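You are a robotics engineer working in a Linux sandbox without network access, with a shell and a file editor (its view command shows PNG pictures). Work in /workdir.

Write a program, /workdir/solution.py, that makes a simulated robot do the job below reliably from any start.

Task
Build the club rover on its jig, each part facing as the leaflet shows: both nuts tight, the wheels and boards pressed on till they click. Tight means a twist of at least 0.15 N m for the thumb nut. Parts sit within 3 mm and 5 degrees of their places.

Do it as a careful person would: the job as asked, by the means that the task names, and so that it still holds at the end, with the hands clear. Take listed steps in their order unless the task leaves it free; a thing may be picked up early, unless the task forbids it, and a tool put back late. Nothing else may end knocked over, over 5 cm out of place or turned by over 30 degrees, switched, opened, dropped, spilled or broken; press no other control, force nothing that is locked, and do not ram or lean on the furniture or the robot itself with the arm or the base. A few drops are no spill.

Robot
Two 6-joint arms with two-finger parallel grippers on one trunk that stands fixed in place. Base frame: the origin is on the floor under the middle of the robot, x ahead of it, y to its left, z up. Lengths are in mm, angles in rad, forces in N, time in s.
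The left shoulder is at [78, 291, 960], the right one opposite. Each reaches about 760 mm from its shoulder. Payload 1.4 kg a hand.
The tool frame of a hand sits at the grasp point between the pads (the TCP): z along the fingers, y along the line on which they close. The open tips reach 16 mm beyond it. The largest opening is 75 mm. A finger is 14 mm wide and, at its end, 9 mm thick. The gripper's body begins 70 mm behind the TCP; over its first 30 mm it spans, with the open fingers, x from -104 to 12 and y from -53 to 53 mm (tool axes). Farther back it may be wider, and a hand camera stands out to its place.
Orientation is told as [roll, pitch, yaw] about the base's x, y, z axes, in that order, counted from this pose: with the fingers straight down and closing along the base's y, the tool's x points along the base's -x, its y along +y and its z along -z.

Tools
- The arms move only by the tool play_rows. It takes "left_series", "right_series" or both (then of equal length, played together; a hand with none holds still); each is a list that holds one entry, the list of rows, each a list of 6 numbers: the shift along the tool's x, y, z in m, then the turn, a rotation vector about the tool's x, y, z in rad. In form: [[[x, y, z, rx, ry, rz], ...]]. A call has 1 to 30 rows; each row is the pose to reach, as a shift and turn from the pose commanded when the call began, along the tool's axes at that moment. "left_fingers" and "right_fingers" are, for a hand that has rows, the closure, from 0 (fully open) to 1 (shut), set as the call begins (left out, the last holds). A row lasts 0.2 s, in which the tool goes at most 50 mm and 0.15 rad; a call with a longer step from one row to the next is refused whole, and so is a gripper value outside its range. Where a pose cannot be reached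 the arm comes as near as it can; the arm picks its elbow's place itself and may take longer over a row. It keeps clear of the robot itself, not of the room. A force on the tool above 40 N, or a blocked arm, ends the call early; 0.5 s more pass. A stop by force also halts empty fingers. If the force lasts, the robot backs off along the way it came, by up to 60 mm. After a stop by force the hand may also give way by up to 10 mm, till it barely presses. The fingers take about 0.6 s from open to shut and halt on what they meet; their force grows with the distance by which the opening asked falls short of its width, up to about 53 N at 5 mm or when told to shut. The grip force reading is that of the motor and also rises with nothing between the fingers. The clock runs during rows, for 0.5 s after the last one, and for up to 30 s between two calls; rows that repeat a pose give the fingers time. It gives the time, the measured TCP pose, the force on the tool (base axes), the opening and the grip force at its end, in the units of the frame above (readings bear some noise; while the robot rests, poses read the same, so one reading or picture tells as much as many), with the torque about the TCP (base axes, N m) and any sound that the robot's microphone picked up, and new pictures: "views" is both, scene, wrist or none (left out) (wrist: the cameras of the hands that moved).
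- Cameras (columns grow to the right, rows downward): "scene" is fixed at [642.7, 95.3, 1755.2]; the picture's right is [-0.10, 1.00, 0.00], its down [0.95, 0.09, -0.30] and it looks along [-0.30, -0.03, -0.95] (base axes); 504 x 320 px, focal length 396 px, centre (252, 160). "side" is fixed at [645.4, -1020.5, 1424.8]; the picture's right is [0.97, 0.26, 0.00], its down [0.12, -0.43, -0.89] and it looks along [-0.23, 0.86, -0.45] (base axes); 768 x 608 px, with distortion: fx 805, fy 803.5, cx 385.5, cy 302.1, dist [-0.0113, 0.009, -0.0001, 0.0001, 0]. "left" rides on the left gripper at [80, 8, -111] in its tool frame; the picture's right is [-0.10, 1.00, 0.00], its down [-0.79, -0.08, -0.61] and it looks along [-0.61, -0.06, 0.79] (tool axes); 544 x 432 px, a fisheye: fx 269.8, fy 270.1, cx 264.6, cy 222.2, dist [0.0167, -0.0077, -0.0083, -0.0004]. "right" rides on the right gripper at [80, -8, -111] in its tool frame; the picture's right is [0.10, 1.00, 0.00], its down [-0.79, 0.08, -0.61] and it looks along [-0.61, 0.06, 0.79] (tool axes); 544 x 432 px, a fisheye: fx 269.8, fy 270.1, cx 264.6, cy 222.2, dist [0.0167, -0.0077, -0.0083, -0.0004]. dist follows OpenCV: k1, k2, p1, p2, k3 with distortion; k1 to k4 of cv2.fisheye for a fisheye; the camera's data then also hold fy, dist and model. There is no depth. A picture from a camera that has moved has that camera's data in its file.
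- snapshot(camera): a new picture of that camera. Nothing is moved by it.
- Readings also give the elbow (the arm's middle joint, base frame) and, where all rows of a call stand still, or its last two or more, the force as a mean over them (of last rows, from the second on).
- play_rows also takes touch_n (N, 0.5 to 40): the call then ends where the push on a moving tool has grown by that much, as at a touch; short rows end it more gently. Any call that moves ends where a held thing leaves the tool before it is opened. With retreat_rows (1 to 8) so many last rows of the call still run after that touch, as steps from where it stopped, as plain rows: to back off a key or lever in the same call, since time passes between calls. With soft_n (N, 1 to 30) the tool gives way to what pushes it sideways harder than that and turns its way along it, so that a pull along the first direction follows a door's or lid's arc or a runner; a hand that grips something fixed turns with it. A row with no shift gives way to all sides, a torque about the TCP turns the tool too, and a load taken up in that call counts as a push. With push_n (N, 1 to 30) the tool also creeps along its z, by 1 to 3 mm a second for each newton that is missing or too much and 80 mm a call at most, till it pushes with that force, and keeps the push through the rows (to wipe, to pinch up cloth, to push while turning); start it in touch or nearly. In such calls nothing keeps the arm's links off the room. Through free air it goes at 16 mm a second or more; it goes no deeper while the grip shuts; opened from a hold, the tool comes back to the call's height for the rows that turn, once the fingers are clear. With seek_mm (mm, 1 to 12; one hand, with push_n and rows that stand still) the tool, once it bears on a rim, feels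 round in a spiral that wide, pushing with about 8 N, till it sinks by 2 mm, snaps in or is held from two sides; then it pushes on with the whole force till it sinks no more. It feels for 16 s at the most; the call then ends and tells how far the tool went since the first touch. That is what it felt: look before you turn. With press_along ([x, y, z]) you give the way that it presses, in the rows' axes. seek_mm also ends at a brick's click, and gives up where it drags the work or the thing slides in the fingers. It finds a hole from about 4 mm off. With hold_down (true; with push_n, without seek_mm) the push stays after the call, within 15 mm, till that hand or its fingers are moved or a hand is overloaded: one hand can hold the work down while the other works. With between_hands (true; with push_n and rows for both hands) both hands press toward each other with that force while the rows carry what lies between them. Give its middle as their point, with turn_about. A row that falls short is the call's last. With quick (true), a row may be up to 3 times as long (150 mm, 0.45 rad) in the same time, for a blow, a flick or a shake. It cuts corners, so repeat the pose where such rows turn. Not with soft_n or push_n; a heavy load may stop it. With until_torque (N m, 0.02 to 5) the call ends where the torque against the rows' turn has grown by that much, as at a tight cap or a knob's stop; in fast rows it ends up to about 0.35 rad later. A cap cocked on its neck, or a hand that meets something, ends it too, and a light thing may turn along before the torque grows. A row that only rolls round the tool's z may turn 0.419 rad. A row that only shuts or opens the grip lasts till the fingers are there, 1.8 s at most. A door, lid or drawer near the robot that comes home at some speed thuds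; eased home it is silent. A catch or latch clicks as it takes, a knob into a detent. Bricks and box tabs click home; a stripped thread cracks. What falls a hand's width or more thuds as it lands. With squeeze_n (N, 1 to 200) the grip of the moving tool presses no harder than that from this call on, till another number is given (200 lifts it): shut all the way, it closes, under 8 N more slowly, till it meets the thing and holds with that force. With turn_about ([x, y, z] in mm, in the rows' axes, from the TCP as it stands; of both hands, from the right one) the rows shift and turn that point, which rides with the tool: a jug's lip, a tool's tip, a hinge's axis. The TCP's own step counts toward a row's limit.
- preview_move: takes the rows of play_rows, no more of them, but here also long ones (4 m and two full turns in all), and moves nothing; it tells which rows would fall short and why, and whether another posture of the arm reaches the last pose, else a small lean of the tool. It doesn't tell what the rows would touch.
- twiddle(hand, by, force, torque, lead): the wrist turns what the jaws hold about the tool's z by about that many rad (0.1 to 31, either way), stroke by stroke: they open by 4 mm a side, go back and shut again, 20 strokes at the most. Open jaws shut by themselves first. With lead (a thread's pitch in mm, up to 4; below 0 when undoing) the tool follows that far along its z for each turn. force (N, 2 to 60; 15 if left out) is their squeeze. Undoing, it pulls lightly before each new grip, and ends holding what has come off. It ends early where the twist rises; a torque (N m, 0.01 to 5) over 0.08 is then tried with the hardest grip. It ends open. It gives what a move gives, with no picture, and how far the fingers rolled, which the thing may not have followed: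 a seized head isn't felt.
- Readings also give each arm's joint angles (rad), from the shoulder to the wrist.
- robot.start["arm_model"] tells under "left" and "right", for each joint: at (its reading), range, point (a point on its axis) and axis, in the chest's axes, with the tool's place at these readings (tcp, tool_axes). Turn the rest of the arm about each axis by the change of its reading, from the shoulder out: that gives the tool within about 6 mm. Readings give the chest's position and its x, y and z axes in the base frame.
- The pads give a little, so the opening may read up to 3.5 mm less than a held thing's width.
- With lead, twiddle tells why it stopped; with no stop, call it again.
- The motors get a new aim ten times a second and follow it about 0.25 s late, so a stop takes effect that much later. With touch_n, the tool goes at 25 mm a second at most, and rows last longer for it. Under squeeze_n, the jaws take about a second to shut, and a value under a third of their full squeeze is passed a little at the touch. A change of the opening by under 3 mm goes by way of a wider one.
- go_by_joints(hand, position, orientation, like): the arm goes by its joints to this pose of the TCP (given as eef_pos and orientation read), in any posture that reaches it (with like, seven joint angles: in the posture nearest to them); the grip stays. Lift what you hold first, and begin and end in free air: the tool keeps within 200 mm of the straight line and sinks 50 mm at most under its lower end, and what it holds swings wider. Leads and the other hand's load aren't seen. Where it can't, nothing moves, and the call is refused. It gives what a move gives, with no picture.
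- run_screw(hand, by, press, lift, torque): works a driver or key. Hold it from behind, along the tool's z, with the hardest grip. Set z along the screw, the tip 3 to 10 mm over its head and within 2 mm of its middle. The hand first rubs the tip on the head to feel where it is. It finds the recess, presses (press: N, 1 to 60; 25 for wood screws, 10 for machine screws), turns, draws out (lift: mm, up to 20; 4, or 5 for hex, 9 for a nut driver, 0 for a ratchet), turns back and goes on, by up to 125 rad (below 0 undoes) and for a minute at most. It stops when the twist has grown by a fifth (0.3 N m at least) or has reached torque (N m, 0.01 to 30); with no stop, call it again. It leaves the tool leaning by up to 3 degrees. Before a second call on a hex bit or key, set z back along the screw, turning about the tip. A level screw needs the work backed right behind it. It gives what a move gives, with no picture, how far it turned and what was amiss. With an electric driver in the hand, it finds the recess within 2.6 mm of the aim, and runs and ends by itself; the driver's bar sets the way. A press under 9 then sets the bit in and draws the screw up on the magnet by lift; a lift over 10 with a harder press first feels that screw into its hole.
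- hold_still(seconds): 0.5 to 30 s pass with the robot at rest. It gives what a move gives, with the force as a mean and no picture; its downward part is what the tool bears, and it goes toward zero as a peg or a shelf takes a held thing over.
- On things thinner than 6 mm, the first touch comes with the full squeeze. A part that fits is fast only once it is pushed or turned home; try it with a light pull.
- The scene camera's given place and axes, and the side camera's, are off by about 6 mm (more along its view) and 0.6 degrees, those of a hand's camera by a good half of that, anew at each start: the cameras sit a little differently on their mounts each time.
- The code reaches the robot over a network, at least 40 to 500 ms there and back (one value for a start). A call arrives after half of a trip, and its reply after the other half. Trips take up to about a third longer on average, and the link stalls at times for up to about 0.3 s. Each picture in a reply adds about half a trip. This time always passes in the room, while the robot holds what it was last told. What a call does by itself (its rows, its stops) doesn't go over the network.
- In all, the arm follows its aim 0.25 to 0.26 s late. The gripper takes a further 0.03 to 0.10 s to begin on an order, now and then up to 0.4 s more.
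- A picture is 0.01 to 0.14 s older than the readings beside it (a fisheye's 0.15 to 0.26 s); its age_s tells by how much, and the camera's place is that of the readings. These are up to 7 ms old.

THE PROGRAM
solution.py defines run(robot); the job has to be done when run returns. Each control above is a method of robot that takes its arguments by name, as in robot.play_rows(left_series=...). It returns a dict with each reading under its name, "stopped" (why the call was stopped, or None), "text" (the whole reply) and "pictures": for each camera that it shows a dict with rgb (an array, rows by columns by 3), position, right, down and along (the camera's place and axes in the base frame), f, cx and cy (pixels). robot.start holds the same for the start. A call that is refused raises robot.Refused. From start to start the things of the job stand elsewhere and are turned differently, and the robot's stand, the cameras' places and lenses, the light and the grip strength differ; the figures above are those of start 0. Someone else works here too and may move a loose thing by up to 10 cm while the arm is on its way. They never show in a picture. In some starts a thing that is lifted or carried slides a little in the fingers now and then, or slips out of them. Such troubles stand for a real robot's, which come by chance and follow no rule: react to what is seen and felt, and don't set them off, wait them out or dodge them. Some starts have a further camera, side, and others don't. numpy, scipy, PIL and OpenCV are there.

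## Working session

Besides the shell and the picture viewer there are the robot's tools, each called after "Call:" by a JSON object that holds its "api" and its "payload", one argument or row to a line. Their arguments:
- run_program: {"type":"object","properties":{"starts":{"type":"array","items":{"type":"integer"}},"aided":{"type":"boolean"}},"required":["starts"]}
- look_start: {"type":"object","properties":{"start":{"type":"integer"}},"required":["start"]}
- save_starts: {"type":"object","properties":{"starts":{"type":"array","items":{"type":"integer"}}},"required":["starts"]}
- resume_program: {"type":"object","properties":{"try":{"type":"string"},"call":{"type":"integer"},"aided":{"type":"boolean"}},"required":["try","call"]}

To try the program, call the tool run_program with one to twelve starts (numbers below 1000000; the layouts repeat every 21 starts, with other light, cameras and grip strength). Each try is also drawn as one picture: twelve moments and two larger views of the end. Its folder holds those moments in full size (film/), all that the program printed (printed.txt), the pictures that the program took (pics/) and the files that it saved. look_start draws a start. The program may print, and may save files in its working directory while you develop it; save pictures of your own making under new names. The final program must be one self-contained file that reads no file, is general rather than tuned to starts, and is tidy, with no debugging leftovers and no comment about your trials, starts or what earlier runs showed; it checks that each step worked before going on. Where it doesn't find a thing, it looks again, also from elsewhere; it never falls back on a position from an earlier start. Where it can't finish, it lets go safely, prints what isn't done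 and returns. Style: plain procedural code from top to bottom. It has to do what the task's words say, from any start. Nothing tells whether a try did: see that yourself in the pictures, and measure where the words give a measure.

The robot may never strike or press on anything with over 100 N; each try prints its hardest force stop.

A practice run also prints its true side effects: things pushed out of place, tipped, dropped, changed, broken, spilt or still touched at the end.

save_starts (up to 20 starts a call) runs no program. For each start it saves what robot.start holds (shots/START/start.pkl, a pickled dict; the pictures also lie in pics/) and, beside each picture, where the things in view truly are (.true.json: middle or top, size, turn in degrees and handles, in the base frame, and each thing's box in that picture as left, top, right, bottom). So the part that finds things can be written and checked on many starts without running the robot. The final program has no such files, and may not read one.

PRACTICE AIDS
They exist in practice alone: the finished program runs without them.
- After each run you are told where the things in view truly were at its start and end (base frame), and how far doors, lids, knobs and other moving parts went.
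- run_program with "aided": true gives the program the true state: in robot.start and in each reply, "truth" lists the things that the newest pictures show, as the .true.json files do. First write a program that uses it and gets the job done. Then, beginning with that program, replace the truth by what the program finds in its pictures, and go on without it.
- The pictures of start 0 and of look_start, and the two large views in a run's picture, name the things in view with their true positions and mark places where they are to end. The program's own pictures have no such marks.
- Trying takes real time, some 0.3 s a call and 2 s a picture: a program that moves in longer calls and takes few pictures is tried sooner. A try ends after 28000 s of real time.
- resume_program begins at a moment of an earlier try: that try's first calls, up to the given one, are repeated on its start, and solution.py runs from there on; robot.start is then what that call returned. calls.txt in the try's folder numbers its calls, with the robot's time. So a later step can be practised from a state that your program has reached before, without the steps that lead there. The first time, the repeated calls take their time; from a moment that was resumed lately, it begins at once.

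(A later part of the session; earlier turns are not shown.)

Call:
{"api": "run_program", "payload": {
  "starts": [274,284,289,291,278,353]
}}

```text
start 274: the program ran to its end; ended at 1702 s after 830 calls; force stops 0; side effects: none; picture: runs/055_start274/film.png
truly, at the start (base frame, mm): battery holder middle [313.0, 343.0, 760.0], turned 0.0 degrees; gear motor middle [401.0, 286.0, 761.0], turned 86.0 degrees; gear motor middle [400.0, -27.0, 761.0], turned 94.0 degrees; motor clamp middle [396.0, 390.0, 762.0], turned -90.0 degrees; thumb nut middle [636.0, 361.0, 747.0], turned -44.0 degrees; thumb nut middle [360.0, 199.0, 757.0], turned 57.0 degrees; drive wheel middle [540.0, 290.0, 778.0], turned 180.0 degrees; drive wheel middle [540.0, -30.0, 778.0], turned 0.0 degrees; controller board middle [612.0, -106.0, 762.0], turned 90.0 degrees; line sensor middle [290.0, 134.0, 751.0], turned 107.0 degrees; sonar module middle [581.0, -219.0, 758.0], turned -62.0 degrees; rover chassis middle [475.0, 130.0, 787.0], turned -90.0 degrees; green work board middle [466.0, 130.0, 757.0], turned -90.0 degrees; knurled nut middle [569.0, -295.0, 757.0], turned 180.0 degrees; red banana plug middle [570.0, 510.0, 746.0], turned 94.0 degrees
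truly, at the end (base frame, mm): battery holder middle [523.0, 130.0, 784.0], turned -89.0 degrees; gear motor middle [521.0, 183.0, 785.0], turned 89.0 degrees; gear motor middle [522.0, 77.0, 785.0], turned 91.0 degrees; motor clamp middle [531.0, 130.0, 800.0], turned -88.0 degrees; thumb nut middle [531.0, 157.0, 811.0], turned -68.0 degrees; thumb nut middle [531.0, 103.0, 811.0], turned 59.0 degrees; drive wheel middle [541.0, 200.0, 785.0], turned 173.0 degrees; drive wheel middle [543.0, 60.0, 785.0], turned 177.0 degrees; controller board middle [455.0, 130.0, 789.0], turned -90.0 degrees; line sensor middle [385.0, 129.0, 779.0], turned -90.0 degrees; sonar module middle [412.0, 130.0, 792.0], turned -89.0 degrees
[]

start 284: the program ran to its end; ended at 1415 s after 605 calls; force stops 0; side effects: none; picture: runs/055_start284/film.png
truly, at the start (base frame, mm): battery holder middle [544.0, 262.0, 760.0], turned 85.0 degrees; gear motor middle [451.0, 136.0, 761.0], turned 85.0 degrees; gear motor middle [450.0, -177.0, 761.0], turned 95.0 degrees; motor clamp middle [446.0, 240.0, 762.0], turned -90.0 degrees; thumb nut middle [395.0, 314.0, 757.0], turned 9.0 degrees; thumb nut middle [390.0, 72.0, 757.0], turned 83.0 degrees; drive wheel middle [590.0, 140.0, 778.0], turned 180.0 degrees; drive wheel middle [590.0, -180.0, 778.0], turned 0.0 degrees; controller board middle [537.0, -370.0, 762.0], turned 54.0 degrees; line sensor middle [345.0, -249.0, 752.0], turned -97.0 degrees; sonar module middle [421.0, -313.0, 758.0], turned 86.0 degrees; yellow banana plug middle [620.0, 464.0, 746.0], turned 91.0 degrees; yellow banana plug middle [620.0, 424.0, 746.0], turned -95.0 degrees; black banana plug middle [620.0, 488.0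, 746.0], turned 112.0 degrees; red banana plug middle [620.0, 400.0, 746.0], turned 117.0 degrees; black banana plug middle [620.0, 528.0, 746.0], turned 91.0 degrees
truly, at the end (base frame, mm): battery holder middle [572.0, -20.0, 784.0], turned 90.0 degrees; gear motor middle [571.0, 33.0, 785.0], turned 89.0 degrees; gear motor middle [571.0, -73.0, 785.0], turned 91.0 degrees; motor clamp middle [581.0, -20.0, 800.0], turned -90.0 degrees; thumb nut middle [581.0, 7.0, 811.0], turned -65.0 degrees; thumb nut middle [581.0, -47.0, 811.0], turned 35.0 degrees; drive wheel middle [591.0, 50.0, 785.0], turned 179.0 degrees; drive wheel middle [591.0, -90.0, 785.0], turned 3.0 degrees; controller board middle [505.0, -20.0, 789.0], turned -90.0 degrees; line sensor middle [435.0, -20.0, 779.0], turned -90.0 degrees; sonar module middle [462.0, -20.0, 792.0], turned -89.0 degrees
[]

start 289: the program ran to its end; ended at 1194 s after 481 calls; force stops 0; side effects: none; picture: runs/055_start289/film.png
truly, at the start (base frame, mm): battery holder middle [667.0, -81.0, 760.0], turned 1.0 degrees; gear motor middle [451.0, 36.0, 761.0], turned 82.0 degrees; gear motor middle [450.0, -277.0, 761.0], turned 97.0 degrees; motor clamp middle [446.0, 140.0, 762.0], turned -90.0 degrees; thumb nut middle [480.0, 252.0, 749.0], turned -9.0 degrees; thumb nut middle [388.0, 200.0, 757.0], turned 164.0 degrees; drive wheel middle [590.0, 40.0, 778.0], turned 180.0 degrees; drive wheel middle [589.0, -280.0, 778.0], turned 0.0 degrees; controller board middle [498.0, -480.0, 756.0], turned 117.0 degrees; line sensor middle [387.0, -468.0, 762.0], turned -163.0 degrees; sonar module middle [385.0, -273.0, 758.0], turned 119.0 degrees; rover chassis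 middle [525.0, -120.0, 787.0], turned -90.0 degrees; green work board middle [516.0, -120.0, 757.0], turned -90.0 degrees; black banana plug middle [620.0, 428.0, 746.0], turned 91.0 degrees; black banana plug middle [620.0, 388.0, 746.0], turned 112.0 degrees; yellow banana plug middle [620.0, 364.0, 746.0], turned 91.0 degrees
truly, at the end (base frame, mm): battery holder middle [573.0, -120.0, 784.0], turned 90.0 degrees; gear motor middle [571.0, -67.0, 785.0], turned 90.0 degrees; gear motor middle [571.0, -173.0, 785.0], turned 91.0 degrees; motor clamp middle [581.0, -120.0, 800.0], turned -88.0 degrees; thumb nut middle [581.0, -93.0, 811.0], turned -102.0 degrees; thumb nut middle [581.0, -147.0, 811.0], turned 94.0 degrees; drive wheel middle [592.0, -50.0, 785.0], turned 177.0 degrees; drive wheel middle [592.0, -190.0, 785.0], turned 32.0 degrees; controller board middle [505.0, -120.0, 789.0], turned -89.0 degrees; line sensor middle [435.0, -120.0, 779.0], turned -90.0 degrees; sonar module middle [462.0, -120.0, 792.0], turned -89.0 degrees
[]

start 291: the program ran to its end; ended at 1842 s after 695 calls; force stops 0; side effects: none; picture: runs/055_start291/film.png
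truly, at the start (base frame, mm): battery holder middle [389.0, 196.0, 760.0], turned -84.0 degrees; gear motor middle [451.0, 136.0, 761.0], turned 86.0 degrees; gear motor middle [450.0, -177.0, 761.0], turned 94.0 degrees; motor clamp middle [446.0, 240.0, 762.0], turned -90.0 degrees; thumb nut middle [340.0, 95.0, 747.0], turned 140.0 degrees; thumb nut middle [448.0, 88.0, 757.0], turned -99.0 degrees; drive wheel middle [590.0, 140.0, 778.0], turned 180.0 degrees; drive wheel middle [590.0, -180.0, 778.0], turned 0.0 degrees; controller board middle [661.0, -340.0, 756.0], turned 3.0 degrees; line sensor middle [538.0, -359.0, 762.0], turned -6.0 degrees; sonar module middle [375.0, -345.0, 758.0], turned -26.0 degrees; green work board middle [516.0, -20.0, 757.0], turned -90.0 degrees; rover chassis middle [525.0, -20.0, 787.0], turned -90.0 degrees; yellow banana plug middle [620.0, 424.0, 746.0], turned -95.0 degrees; red banana plug middle [620.0, 400.0, 746.0], turned 117.0 degrees; yellow banana plug middle [620.0, 464.0, 746.0], turned 91.0 degrees
truly, at the end (base frame, mm): battery holder middle [574.0, -20.0, 784.0], turned -90.0 degrees; gear motor middle [572.0, 33.0, 785.0], turned 89.0 degrees; gear motor middle [572.0, -73.0, 785.0], turned 91.0 degrees; motor clamp middle [582.0, -21.0, 800.0], turned -90.0 degrees; thumb nut middle [582.0, 7.0, 811.0], turned 52.0 degrees; thumb nut middle [582.0, -47.0, 811.0], turned -147.0 degrees; drive wheel middle [592.0, 50.0, 785.0], turned 175.0 degrees; drive wheel middle [593.0, -90.0, 785.0], turned 5.0 degrees; controller board middle [506.0, -20.0, 789.0], turned -90.0 degrees; line sensor middle [436.0, -20.0, 779.0], turned -89.0 degrees; sonar module middle [464.0, -20.0, 792.0], turned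 -90.0 degrees
truly, parts that move: brown mailer left front ear turns from 90 (shut) to 0 (open) degrees: -0 at the start, -0 to -0 on the way, -0 at the end; brown mailer front wall turns from 90 (shut) to 0 (open) degrees: 0 at the start, 0 to 0 on the way, 0 at the end
[]

start 278: the program ran to its end; ended at 1510 s after 578 calls; force stops 0; side effects: none; picture: runs/055_start278/film.png
truly, at the start (base frame, mm): battery holder middle [567.0, 204.0, 760.0], turned -41.0 degrees; gear motor middle [451.0, 36.0, 761.0], turned 83.0 degrees; gear motor middle [450.0, -277.0, 761.0], turned 96.0 degrees; motor clamp middle [446.0, 140.0, 762.0], turned -90.0 degrees; thumb nut middle [684.0, 161.0, 749.0], turned -41.0 degrees; thumb nut middle [377.0, 182.0, 757.0], turned -153.0 degrees; drive wheel middle [590.0, 40.0, 778.0], turned 180.0 degrees; drive wheel middle [589.0, -280.0, 778.0], turned 0.0 degrees; controller board middle [364.0, -209.0, 762.0], turned -48.0 degrees; line sensor middle [676.0, -430.0, 762.0], turned -94.0 degrees; sonar module middle [496.0, -459.0, 758.0], turned 158.0 degrees; rover chassis middle [525.0, -120.0, 787.0], turned -90.0 degrees; green work board middle [516.0, -120.0, 757.0], turned -90.0 degrees; black banana plug middle [620.0, 428.0, 746.0], turned 91.0 degrees; black banana plug middle [620.0, 388.0, 746.0], turned 112.0 degrees; yellow banana plug middle [620.0, 364.0, 746.0], turned 91.0 degrees
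truly, at the end (base frame, mm): battery holder middle [573.0, -120.0, 784.0], turned 90.0 degrees; gear motor middle [571.0, -67.0, 785.0], turned 89.0 degrees; gear motor middle [572.0, -173.0, 785.0], turned 91.0 degrees; motor clamp middle [581.0, -120.0, 800.0], turned -89.0 degrees; thumb nut middle [581.0, -147.0, 811.0], turned -46.0 degrees; thumb nut middle [581.0, -93.0, 811.0], turned 128.0 degrees; drive wheel middle [592.0, -50.0, 785.0], turned 176.0 degrees; drive wheel middle [592.0, -189.0, 785.0], turned 2.0 degrees; controller board middle [505.0, -120.0, 789.0], turned -90.0 degrees; line sensor middle [436.0, -120.0, 779.0], turned -90.0 degrees; sonar module middle [463.0, -120.0, 792.0], turned -89.0 degrees
truly, parts that move: brown mailer left front ear turns from 90 (shut) to 0 (open) degrees: -0 at the start, -0 to -0 on the way, -0 at the end; brown mailer front wall turns from 90 (shut) to 0 (open) degrees: 0 at the start, 0 to 0 on the way, 0 at the end; brown mailer right front ear turns from 90 (shut) to 0 (open) degrees: -0 at the start, -0 to -0 on the way, -0 at the end
[]

start 353: the program ran to its end; ended at 2001 s after 839 calls; force stops 0; side effects: none; picture: runs/055_start353/film.png
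truly, at the start (base frame, mm): battery holder middle [728.0, 178.0, 761.0], turned 95.0 degrees; gear motor middle [486.0, 132.0, 761.0], turned 36.0 degrees; gear motor middle [264.0, -90.0, 761.0], turned 53.0 degrees; motor clamp middle [556.0, 208.0, 762.0], turned -135.0 degrees; thumb nut middle [481.0, 49.0, 757.0], turned 173.0 degrees; thumb nut middle [698.0, 13.0, 747.0], turned -151.0 degrees; drive wheel middle [587.0, 36.0, 778.0], turned 135.0 degrees; drive wheel middle [360.0, -191.0, 778.0], turned -45.0 degrees; controller board middle [485.0, -164.0, 762.0], turned 7.0 degrees; line sensor middle [347.0, -322.0, 762.0], turned -4.0 degrees; sonar module middle [292.0, -12.0, 758.0], turned 6.0 degrees; rover chassis middle [428.0, -32.0, 787.0], turned -135.0 degrees; green work board middle [421.0, -25.0, 757.0], turned -135.0 degrees; knurled nut middle [194.0, -399.0, 757.0], turned 135.0 degrees; rover leaflet middle [630.0, -234.0, 873.0], turned -135.0 degrees
truly, at the end (base frame, mm): battery holder middle [462.0, -66.0, 784.0], turned 45.0 degrees; gear motor middle [499.0, -26.0, 785.0], turned 46.0 degrees; gear motor middle [422.0, -103.0, 785.0], turned 44.0 degrees; motor clamp middle [301.0, -104.0, 754.0], turned -165.0 degrees; thumb nut middle [449.0, -91.0, 811.0], turned 161.0 degrees; thumb nut middle [487.0, -52.0, 811.0], turned 164.0 degrees; drive wheel middle [526.0, -29.0, 781.0], turned 48.0 degrees; drive wheel middle [425.0, -129.0, 781.0], turned 100.0 degrees; controller board middle [414.0, -18.0, 789.0], turned -135.0 degrees; line sensor middle [365.0, 31.0, 779.0], turned -135.0 degrees; sonar module middle [384.0, 12.0, 792.0], turned -135.0 degrees; class computer middle [213.0, -552.0, 777.0], turned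 -45.0 degrees; repair board middle [280.0, -570.0, 745.0], turned -45.0 degrees; knurled nut middle [194.0, -399.0, 757.0], turned 135.0 degrees; air duct middle [406.0, -618.0, 757.0], turned -45.0 degrees; fan middle [319.0, -694.0, 757.0], turned -33.0 degrees
['clamp']
```

```bash
cd /workdir; python3 dev/sm.py 055 | cut -c1-260
```

```text
== 055_start274

battery left 57.5 cX t0@-94 cY t0@0 1.4 t 60 + p2.0 END0.61 [0.3 0.4 0.9]
left motor left 18.8 cX t15@89 cX t15@90 2.1 t 131 + p2.0 END0.54 [-1.4 0.5 1.8]
right motor left 18.8 cX t15@91 cX t15@90 2.1 t 167 + p2.0 END0.51 [-0.5 0.9 1.8]
clamp left 22 cY t3@-89 cY t0@56 1.0 t 215 + p2.0 END0.61 [-0.9 0.7 1. ] c
left nut left 22.7 cX t35@82 cX t35@90 1.9 t 265 + p2.0 END0.59 [4.3 0.4 1.5]
tighten left cX t10@119 144 t 310 ...............SS 6.1 END0.52 [-0.8 0.1 2.4] c
right nut left 22.7 cX t15@58 cX t15@75 1.3 t 526 - slid(0.44,1.3,7.7) - slid(0.42,1.1,7.1) - - - - - !!a pose is out of the left arm's reach; trying again slid(0.77,2.5,7.7) c
right nut left 22.7 cX t5@-55 cY t5@-12 1.3 t 735 - + p2.0 END0.55 [3.1 0.7 2.2]
tighten left cX t20@119 144 t 795 ...............SS 6.1 END0.51 [-0.8 0.2 1.3]
left wheel left 56 cY t2@-79 cY t0@32 0.9 t 1000 + p3.5 END0.75 [0.5 0.7 1.5]
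right wheel right 56 cY t45@-180 cY t45@180 1.8 t 1037 - - - - - - - - !!the right wheel does not go in; trying again c
right wheel left 56 cY t14@39 cY t18@55 1.0 t 1248 + p3.5 END0.68 [-0.3 0.8 2.3]
controller right 43.9 cX t25@90 cY t25@150 5.4 t 1291 c
controller left 43.9 cY t0@180 cX t0@-8 1.1 t 1335 - - + p10.0 END0.6 [1.6 0.6 0.9]
controller left 43.9 cX t5@78 cX t5@88 1.2 t 1429 p2.0 END0.65 [1.6 0.7 0.6] c c
line sensor left 36.0 cY t9@145 LOOSE 4.5 5.9 t 1474 c
line sensor left 28.7 cY t0@-17 cY t0@13 0.9 t 1525 + p4.0 END0.57 [1. 0.2 1. ]
sonar right 21.0 cY t15@-151 cY t57@-164 7.3 t 1565 OVER 13.4 cZ t51@68 cY t10@1 + p13.0 END0.45 [2.4 1.2 4. ]
sonar left 45.1 cX t11@69 cX t10@90 0.3 t 1670 p10.5 END0.49 [-1.3 0.6 2. ]
DONE 11111111111 t 1702.4
== 055_start278

battery left 32.0 cY t15@139 cX t15@90 6.2 t 67 c
battery right 57.5 cY t5@1 cY t5@180 1.8 t 140 + p2.0 END0.62 [0.6 0.4 1.6]
left motor right 18.8 cX t15@90 cX t15@90 2.3 t 191 + p2.0 END0.63 [-0.6 0.9 0.9]
right motor right 18.8 cX t20@90 cX t20@90 2.2 t 243 + p2.0 END0.63 [-0.4 1. 1.9]
clamp right 22 cY t40@179 cY t40@180 2.0 t 281 + p2.0 END0.71 [-0.6 0.8 1. ] c
left nut right 22.7 cY t25@149 cX t25@105 1.7 t 355 + p2.0 END0.69 [4.1 0.2 2.5]
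tighten right cY t40@180 144 t 405 ........S.......S.SSSS 6.4 END0.56 [-0.8 0.2 0.7] c
right nut left 22.7 cX t40@74 LIFT 1.3 t 712 c
right nut right 22.7 cX t3@-45 cX t45@90 1.2 t 775 + p2.0 END0.58 [4.3 0.6 4.6]
tighten right cY t35@-180 144 t 822 .............S.S.SSSS 6.1 END0.58 [-0.9 0.1 2.1]
left wheel left 56 cY t51@9 cY t52@12 2.6 t 1096 + p3.5 END0.66 [-0.8 0.4 0.8]
right wheel right 56 cY t5@7 cY t16@71 1.4 t 1137 + p3.5 END0.78 [0.3 0.6 1.9]
controller right 43.9 cX t10@132 cX t10@91 1.2 t 1180 + p2.0 END0.65 [0.5 0.1 0.6]
line sensor right 44.0 cY t54@23 LOOSE 4.5 5.4 t 1227 slid(0.68,4.9,7.3) c
line sensor right 28.7 cX t5@60 cY t5@0 1.1 t 1292 + END0.62 [1. 0.7 0.4]
sonar right 45.1 cY t0@-173 cY t0@-150 11.7 t 1333 c
sonar left 21.0 cX t25@118 cX t82@84 7.3 t 1394 OVER 13.4 cY t47@-177 cY t0@-160 + p10.5 END0.39 [-0.4 0.5 0.6]
DONE 11111111111 t 1509.7
== 055_start284

battery left 32.0 cX t30@85 cX t30@90 2.7 t 59 >> 40 ['stopped in row 1 (left hand): the held thing left the tool; the commanded pose is now the measured one !!the left arm was stopped: stopped in row 1 (left hand): the held thing left the tool; the commanded 
battery left 32.0 cX t35@85 cX t35@90 3.0 t 112 + p2.0 END0.58 [-0. 0.5 1.3]
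left motor left 18.8 cX t30@90 cX t30@90 2.4 t 147 + p2.0 END0.53 [-0.9 1.1 3.7]
right motor right 18.8 cX t20@90 cX t20@90 2.3 t 184 + p2.0 END0.57 [-0.8 0.6 4.4]
clamp left 22 cY t45@0 cY t45@4 2.8 t 232 + p2.0 END0.64 [-0.7 0.6 0.9] c
left nut left 22.7 cX t30@111 cX t30@61 1.8 t 286 + p2.0 END0.71 [4.2 0.3 1. ]
tighten left cX t50@114 120 t 327 ...................SS 6.1 END0.52 [-0.2 1.2 3.5] c
right nut right 22.7 cY t30@145 cX t30@120 1.7 t 598 + p2.0 END0.65 [4.3 0.8 1.8]
tighten right cY t45@180 132 t 641 ...SS...S..S.SS.....S..SSSSSSS 6.3 END0.56 [-0.8 0.8 0.9]
left wheel left 56 cY t10@57 cY t30@80 2.0 t 978 - + p3.5 END0.78 [0.4 1.6 1.4]
right wheel right 56 cY t7@89 cY t15@89 1.5 t 1049 + p2.0 END0.78 [0.5 1.2 1.8] c
controller right 52.0 cY t10@144 cX t10@60 5.2 t 1106 c
controller right 43.9 cY t15@150 cX t15@90 1.4 t 1150 !!the controller is not where it was; trying again c
controller right 43.9 cY t20@150 cX t20@90 1.6 t 1166 !!the controller is not where it was; trying again c
controller right 43.9 cY t20@150 cX t20@90 1.4 t 1182 !!the controller is not where it was; trying again c
controller right 43.9 cY t25@150 cX t25@90 2.0 t 1197 + p4.0 END0.59 [0.5 0.1 0.3]
line sensor right 28.7 cY t5@173 cY t5@-180 1.2 t 1242 + p2.0 END0.64 [0.6 0.5 0.5]
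sonar right 21.0 cY t10@-3 cY t38@-164 8.4 t 1286 OVER 13.4 cZ t58@41 cY t15@1 + p13.0 + p10.5 END0.43 [-0.6 0.3 1.5]
DONE 11111111111 t 1415.3
== 055_start289

battery right 58.0 cX t44@91 LOOSE 4.5 4.6 t 63 c
battery right 32.0 cX t30@90 cX t30@90 2.5 t 139 + p2.0 END0.6 [-0. 0.2 0.6]
left motor right 18.8 cX t30@90 cX t30@90 2.4 t 187 + p2.0 END0.55 [-0.7 1.1 2.2]
right motor right 18.8 cX t15@90 cX t15@90 2.2 t 230 - + p2.0 END0.55 [-0.5 0.7 2.3]
clamp right 22 cY t40@-179 cY t40@176 2.5 t 278 + p2.0 END0.63 [-0.7 0.4 0.4] c
left nut left 22.7 cY t13@56 cX t45@60 2.3 t 331 + p2.0 END0.7 [4.3 0.4 2.4]
tighten right cY t40@174 126 t 376 ..................SS 6.1 END0.63 [-0.5 0.1 0.8] c
right nut right 22.7 cY t35@151 cX t35@105 1.9 t 636 + p2.0 END0.65 [4.3 0.3 1.1]
tighten right cY t35@174 138 t 679 ................SS 6.1 END0.57 [-0.7 0.5 1. ]
left wheel left 56 cY t50@6 cY t52@13 2.6 t 917 + p3.5 END0.68 [0.5 0.9 0.9]
right wheel right 56 cY t18@90 cY t15@90 2.1 t 952 + p3.5 END0.79 [0.2 0.9 1.6] c
controller right 52.0 cY t3@26 cY t20@-180 2.0 t 1001 + p2.0 END0.58 [0.5 0.3 0.5]
line sensor right 28.7 cX t5@108 cY t5@179 0.9 t 1044 + p2.0 END0.63 [0.6 0.5 0.3]
sonar left 21.0 cY t45@29 cZ t63@69 8.0 t 1088 OVER 13.4 cY t48@-160 cY t10@0 + p10.5 END0.41 [-0.3 0.2 2. ]
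DONE 11111111111 t 1193.5
== 055_start291

battery left 32.0 cX t30@96 cX t30@90 2.7 t 67 + p2.0 END0.58 [0.2 0.6 0.7]
left motor left 18.8 cX t30@90 cX t30@90 2.4 t 148 + p2.0 END0.57 [-1. 0.2 1.9]
right motor right 18.8 cX t30@90 cX t30@90 2.3 t 196 !!the right motor is not where it was; trying again c c
right motor right 18.8 cX t15@91 cX t15@60 7.4 t 263 c c
right motor right 18.8 cX t35@61 cX t35@90 2.6 t 315 + p2.0 END0.56 [-1. 0.7 3.4] c
clamp left 22 cY t45@-1 cY t45@4 2.9 t 378 + p2.0 END0.62 [-0.9 0.3 1.5] c c
left nut left 22.7 cX t30@115 cX t30@60 2.2 t 457 + p2.0 END0.71 [4.2 0.3 1.6]
tighten left cX t50@114 120 t 510 ....................SS 6.5 END0.53 [-0.4 0.9 5.2]
tighten left cX t50@114 120 t 803 END0.54 [-1.1 0.3 5.5]
tighten left cX t50@114 120 t 844 END0.48 [-0.2 0.5 2.6] c c
right nut right 22.7 cX t30@130 cX t30@105 1.8 t 896 - - - + p2.0 END0.74 [4.2 0.4 1.1]
tighten right cY t45@174 126 t 1021 ..................SS 6.1 END0.6 [-0.7 0.6 0.2]
left wheel left 56 cY t35@1 cY t35@0 2.2 t 1309 + p3.5 END0.74 [0.4 0.8 1.4]
right wheel right 56 cY t11@89 cY t15@90 1.8 t 1358 + p3.5 END0.81 [0.3 0.9 1.6] c
controller right 52.0 cX t29@93 cX t45@60 7.0 t 1425 c
controller right 43.9 cY t20@151 cX t20@90 1.4 t 1472 + END0.63 [0.5 0.2 0.2]
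line sensor right 28.7 cX t10@84 cY t10@-150 5.3 t 1512 c
line sensor right 28.7 cY t5@30 cY t5@179 0.9 t 1568 - - - + p2.0 END0.66 [0.7 0.6 0.5] c
sonar right 21.0 cX t35@64 cX t43@91 10.1 t 1696 OVER 13.4 cY t56@-26 cY t15@-0 + p13.0 + p10.5 END0.41 [-0. 0.5 1.1]
DONE 11111111111 t 1842.3
== 055_start353

battery left 32.0 cY t45@139 cX t45@90 3.1 t 67 + p2.0 END0.56 [-0.3 0.2 1.5]
left motor left 18.8 cX t15@90 cX t15@90 2.3 t 139 + p2.0 END0.51 [-1.1 0.6 2.4]
right motor left 18.8 cX t5@90 cY t5@30 5.8 t 174 c
right motor right 18.8 cY t0@-115 cX t0@99 1.4 t 224 + p2.0 END0.52 [-2. 0.7 4.1]
clamp right 22 cY t45@-179 cY t45@179 3.2 t 265 slid(0.57,9.9,12.5) slid(0.42,6.9,7.8) - slid(0.48,4.7,1.0) - - - - - - - !!the clamp does not go in; trying again c
clamp right 24.0 cX t5@-122 LOOSE 4.5 4.5 t 478 c
clamp left 24.0 cY t0@134 LOOSE 4.5 4.5 t 522 c
clamp left 24.0 cY t0@-63 LOOSE 4.5 4.5 t 572 c
clamp left 24.0 cY t0@-152 LOOSE 4.5 4.5 t 612 c
clamp left 24.0 cY t1@157 LOOSE 4.5 4.5 t 660 c
clamp left 24.0 cY t0@-62 LOOSE 4.5 4.5 t 706 !!GAVE UP the clamp could not be built in c c
left nut left 24.0 cX t54@104 LOOSE -0.4 10.1 t 778 !!a pose is out of the left arm's reach; trying again c
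left nut left 24.0 cX t54@105 LOOSE -0.9 10.8 t 817 !!a pose is out of the left arm's reach; trying again c
left nut right 24.0 cY t55@164 LOOSE -0.7 10.8 t 859 c
left nut right 22.7 cY t25@-172 cY t25@164 1.5 t 917 + p2.0 END0.65 [4.3 0.1 0.9]
tighten right cY t15@-138 144 t 957 ...............SS 6.0 END0.63 [-0.9 0.3 3.9] c
right nut right 22.7 cY t20@178 cY t20@165 1.4 t 1176 + p2.0 END0.6 [4.3 0.3 3.1]
tighten right cY t5@-157 144 t 1213 ...............SS 6.1 END0.67 [-0.8 0.4 1.9]
left wheel left 56 cY t22@119 cY t18@124 3.0 t 1430 + p3.5 END0.72 [0.9 4. 14.8]
right wheel right 56 cY t21@166 cY t25@-145 1.3 t 1477 + p3.5 END0.67 [0.9 4.2 12.8]
controller right 43.9 cX t15@51 cX t15@-89 2.4 t 1521 + p2.0 END0.4 [0.4 0.2 0.3] c
line sensor right 28.7 cX t21@155 cY t30@180 6.1 t 1585 c
line sensor left 28.7 cY t5@180 cY t5@1 0.9 t 1635 + p2.0 END0.44 [1.8 0.7 0.3]
sonar left 21.0 cY t0@16 cX t0@10 11.4 t 1674 c
sonar right 21.0 cX t45@-120 cY t54@-167 6.9 t 1731 !!the sonar is not where it was; trying again c
sonar right 21.0 cX t45@-120 cY t54@177 7.0 t 1763 !!the sonar is not where it was; trying again c
sonar right 21.0 cX t45@-120 cY t54@177 6.8 t 1794 !!the sonar is not where it was; trying again c
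sonar right 21.0 cX t45@-120 cY t54@177 7.9 t 1823 !!the sonar is not where it was; trying again c
sonar left 21.0 cX t0@31 cX t55@29 7.4 t 1854 OVER 13.4 cX t53@151 cY t15@180 slid(0.35,10.4,19.1) + p13.0 slid(0.42,2.8,12.5) slid(0.32,0.5,0.5) + p10.5 END0.41 [-0. 0.2 0.9]
DONE 11101111111 t 2001.0
```

```bash
cd /workdir; ls; ls dev dev/src; wc -l dev/src/*; ls runs | tail -12
```

```text
dev
pics
runs
shots
solution.py
start0
v
dev:
V256.pkl
W.pkl
__pycache__
a.txt
b.txt
ba.pkl
ba.py
ba2.pkl
ba2.py
build.py
c2.py
cam.py
ch.pkl
crop.py
dv.py
e1.py
e2.py
e3.py
e4.py
e5.py
e6.py
e_tmp.py
ed.py
ex.py
f_ch.py
f_g.py
f_g2.py
f_g3.py
f_k.py
f_m.py
f_p.py
f_w.py
f_w2.py
full.py
j_plan_push.bak
kin.py
l_turn_old.bak
leaf.pkl
lg.sh
lib.py
mfit.py
mkposes.py
mksol.py
mont.py
o1.py
o2.py
pl.py
rp.py
sm.py
src
st.py
sub.py
t1.py
t10.py
t11.py
t12.py
t13.py
t14.py
t15.py
t16.py
t17.py
t18.py
t2.py
t20.py
t21.py
t22.py
t23.py
t24.py
t25.py
t26.py
t27.py
t28.py
t29.py
t3.py
t30.py
t31.py
t32.py
t33.py
t34.py
t35.py
t36.py
t37.py
t38.py
t39.py
t4.py
t40.py
t41.py
t42.py
t43.py
t44.py
t45.py
t46.py
t47.py
t48.py
t5.py
t6.py
t7.py
t8.py
t9.py
t_cal.py
t_cal2.py
t_dir.py
t_jig.py
t_m.py
t_reach.py
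t_x.py
tab.py
tr.py
tri.py
vis.py
vw.py
xp.py

dev/src:
a_geom.py
b_solid.py
c_models.py
c_parts.py
d_track.py
e_calib.py
g_clear.py
h_move.py
i_find.py
i_search.py
j_plan.py
k_handle.py
l_turn.py
m_main.py
   201 dev/src/a_geom.py
   108 dev/src/b_solid.py
    76 dev/src/c_models.py
   190 dev/src/c_parts.py
    72 dev/src/d_track.py
   194 dev/src/e_calib.py
    92 dev/src/g_clear.py
   294 dev/src/h_move.py
    86 dev/src/i_find.py
   319 dev/src/i_search.py
   256 dev/src/j_plan.py
   387 dev/src/k_handle.py
    90 dev/src/l_turn.py
   143 dev/src/m_main.py
  2508 total
053_start277
053_start279
054_start269
054_start290
054_start311
054_start332
055_start274
055_start278
055_start284
055_start289
055_start291
055_start353
```

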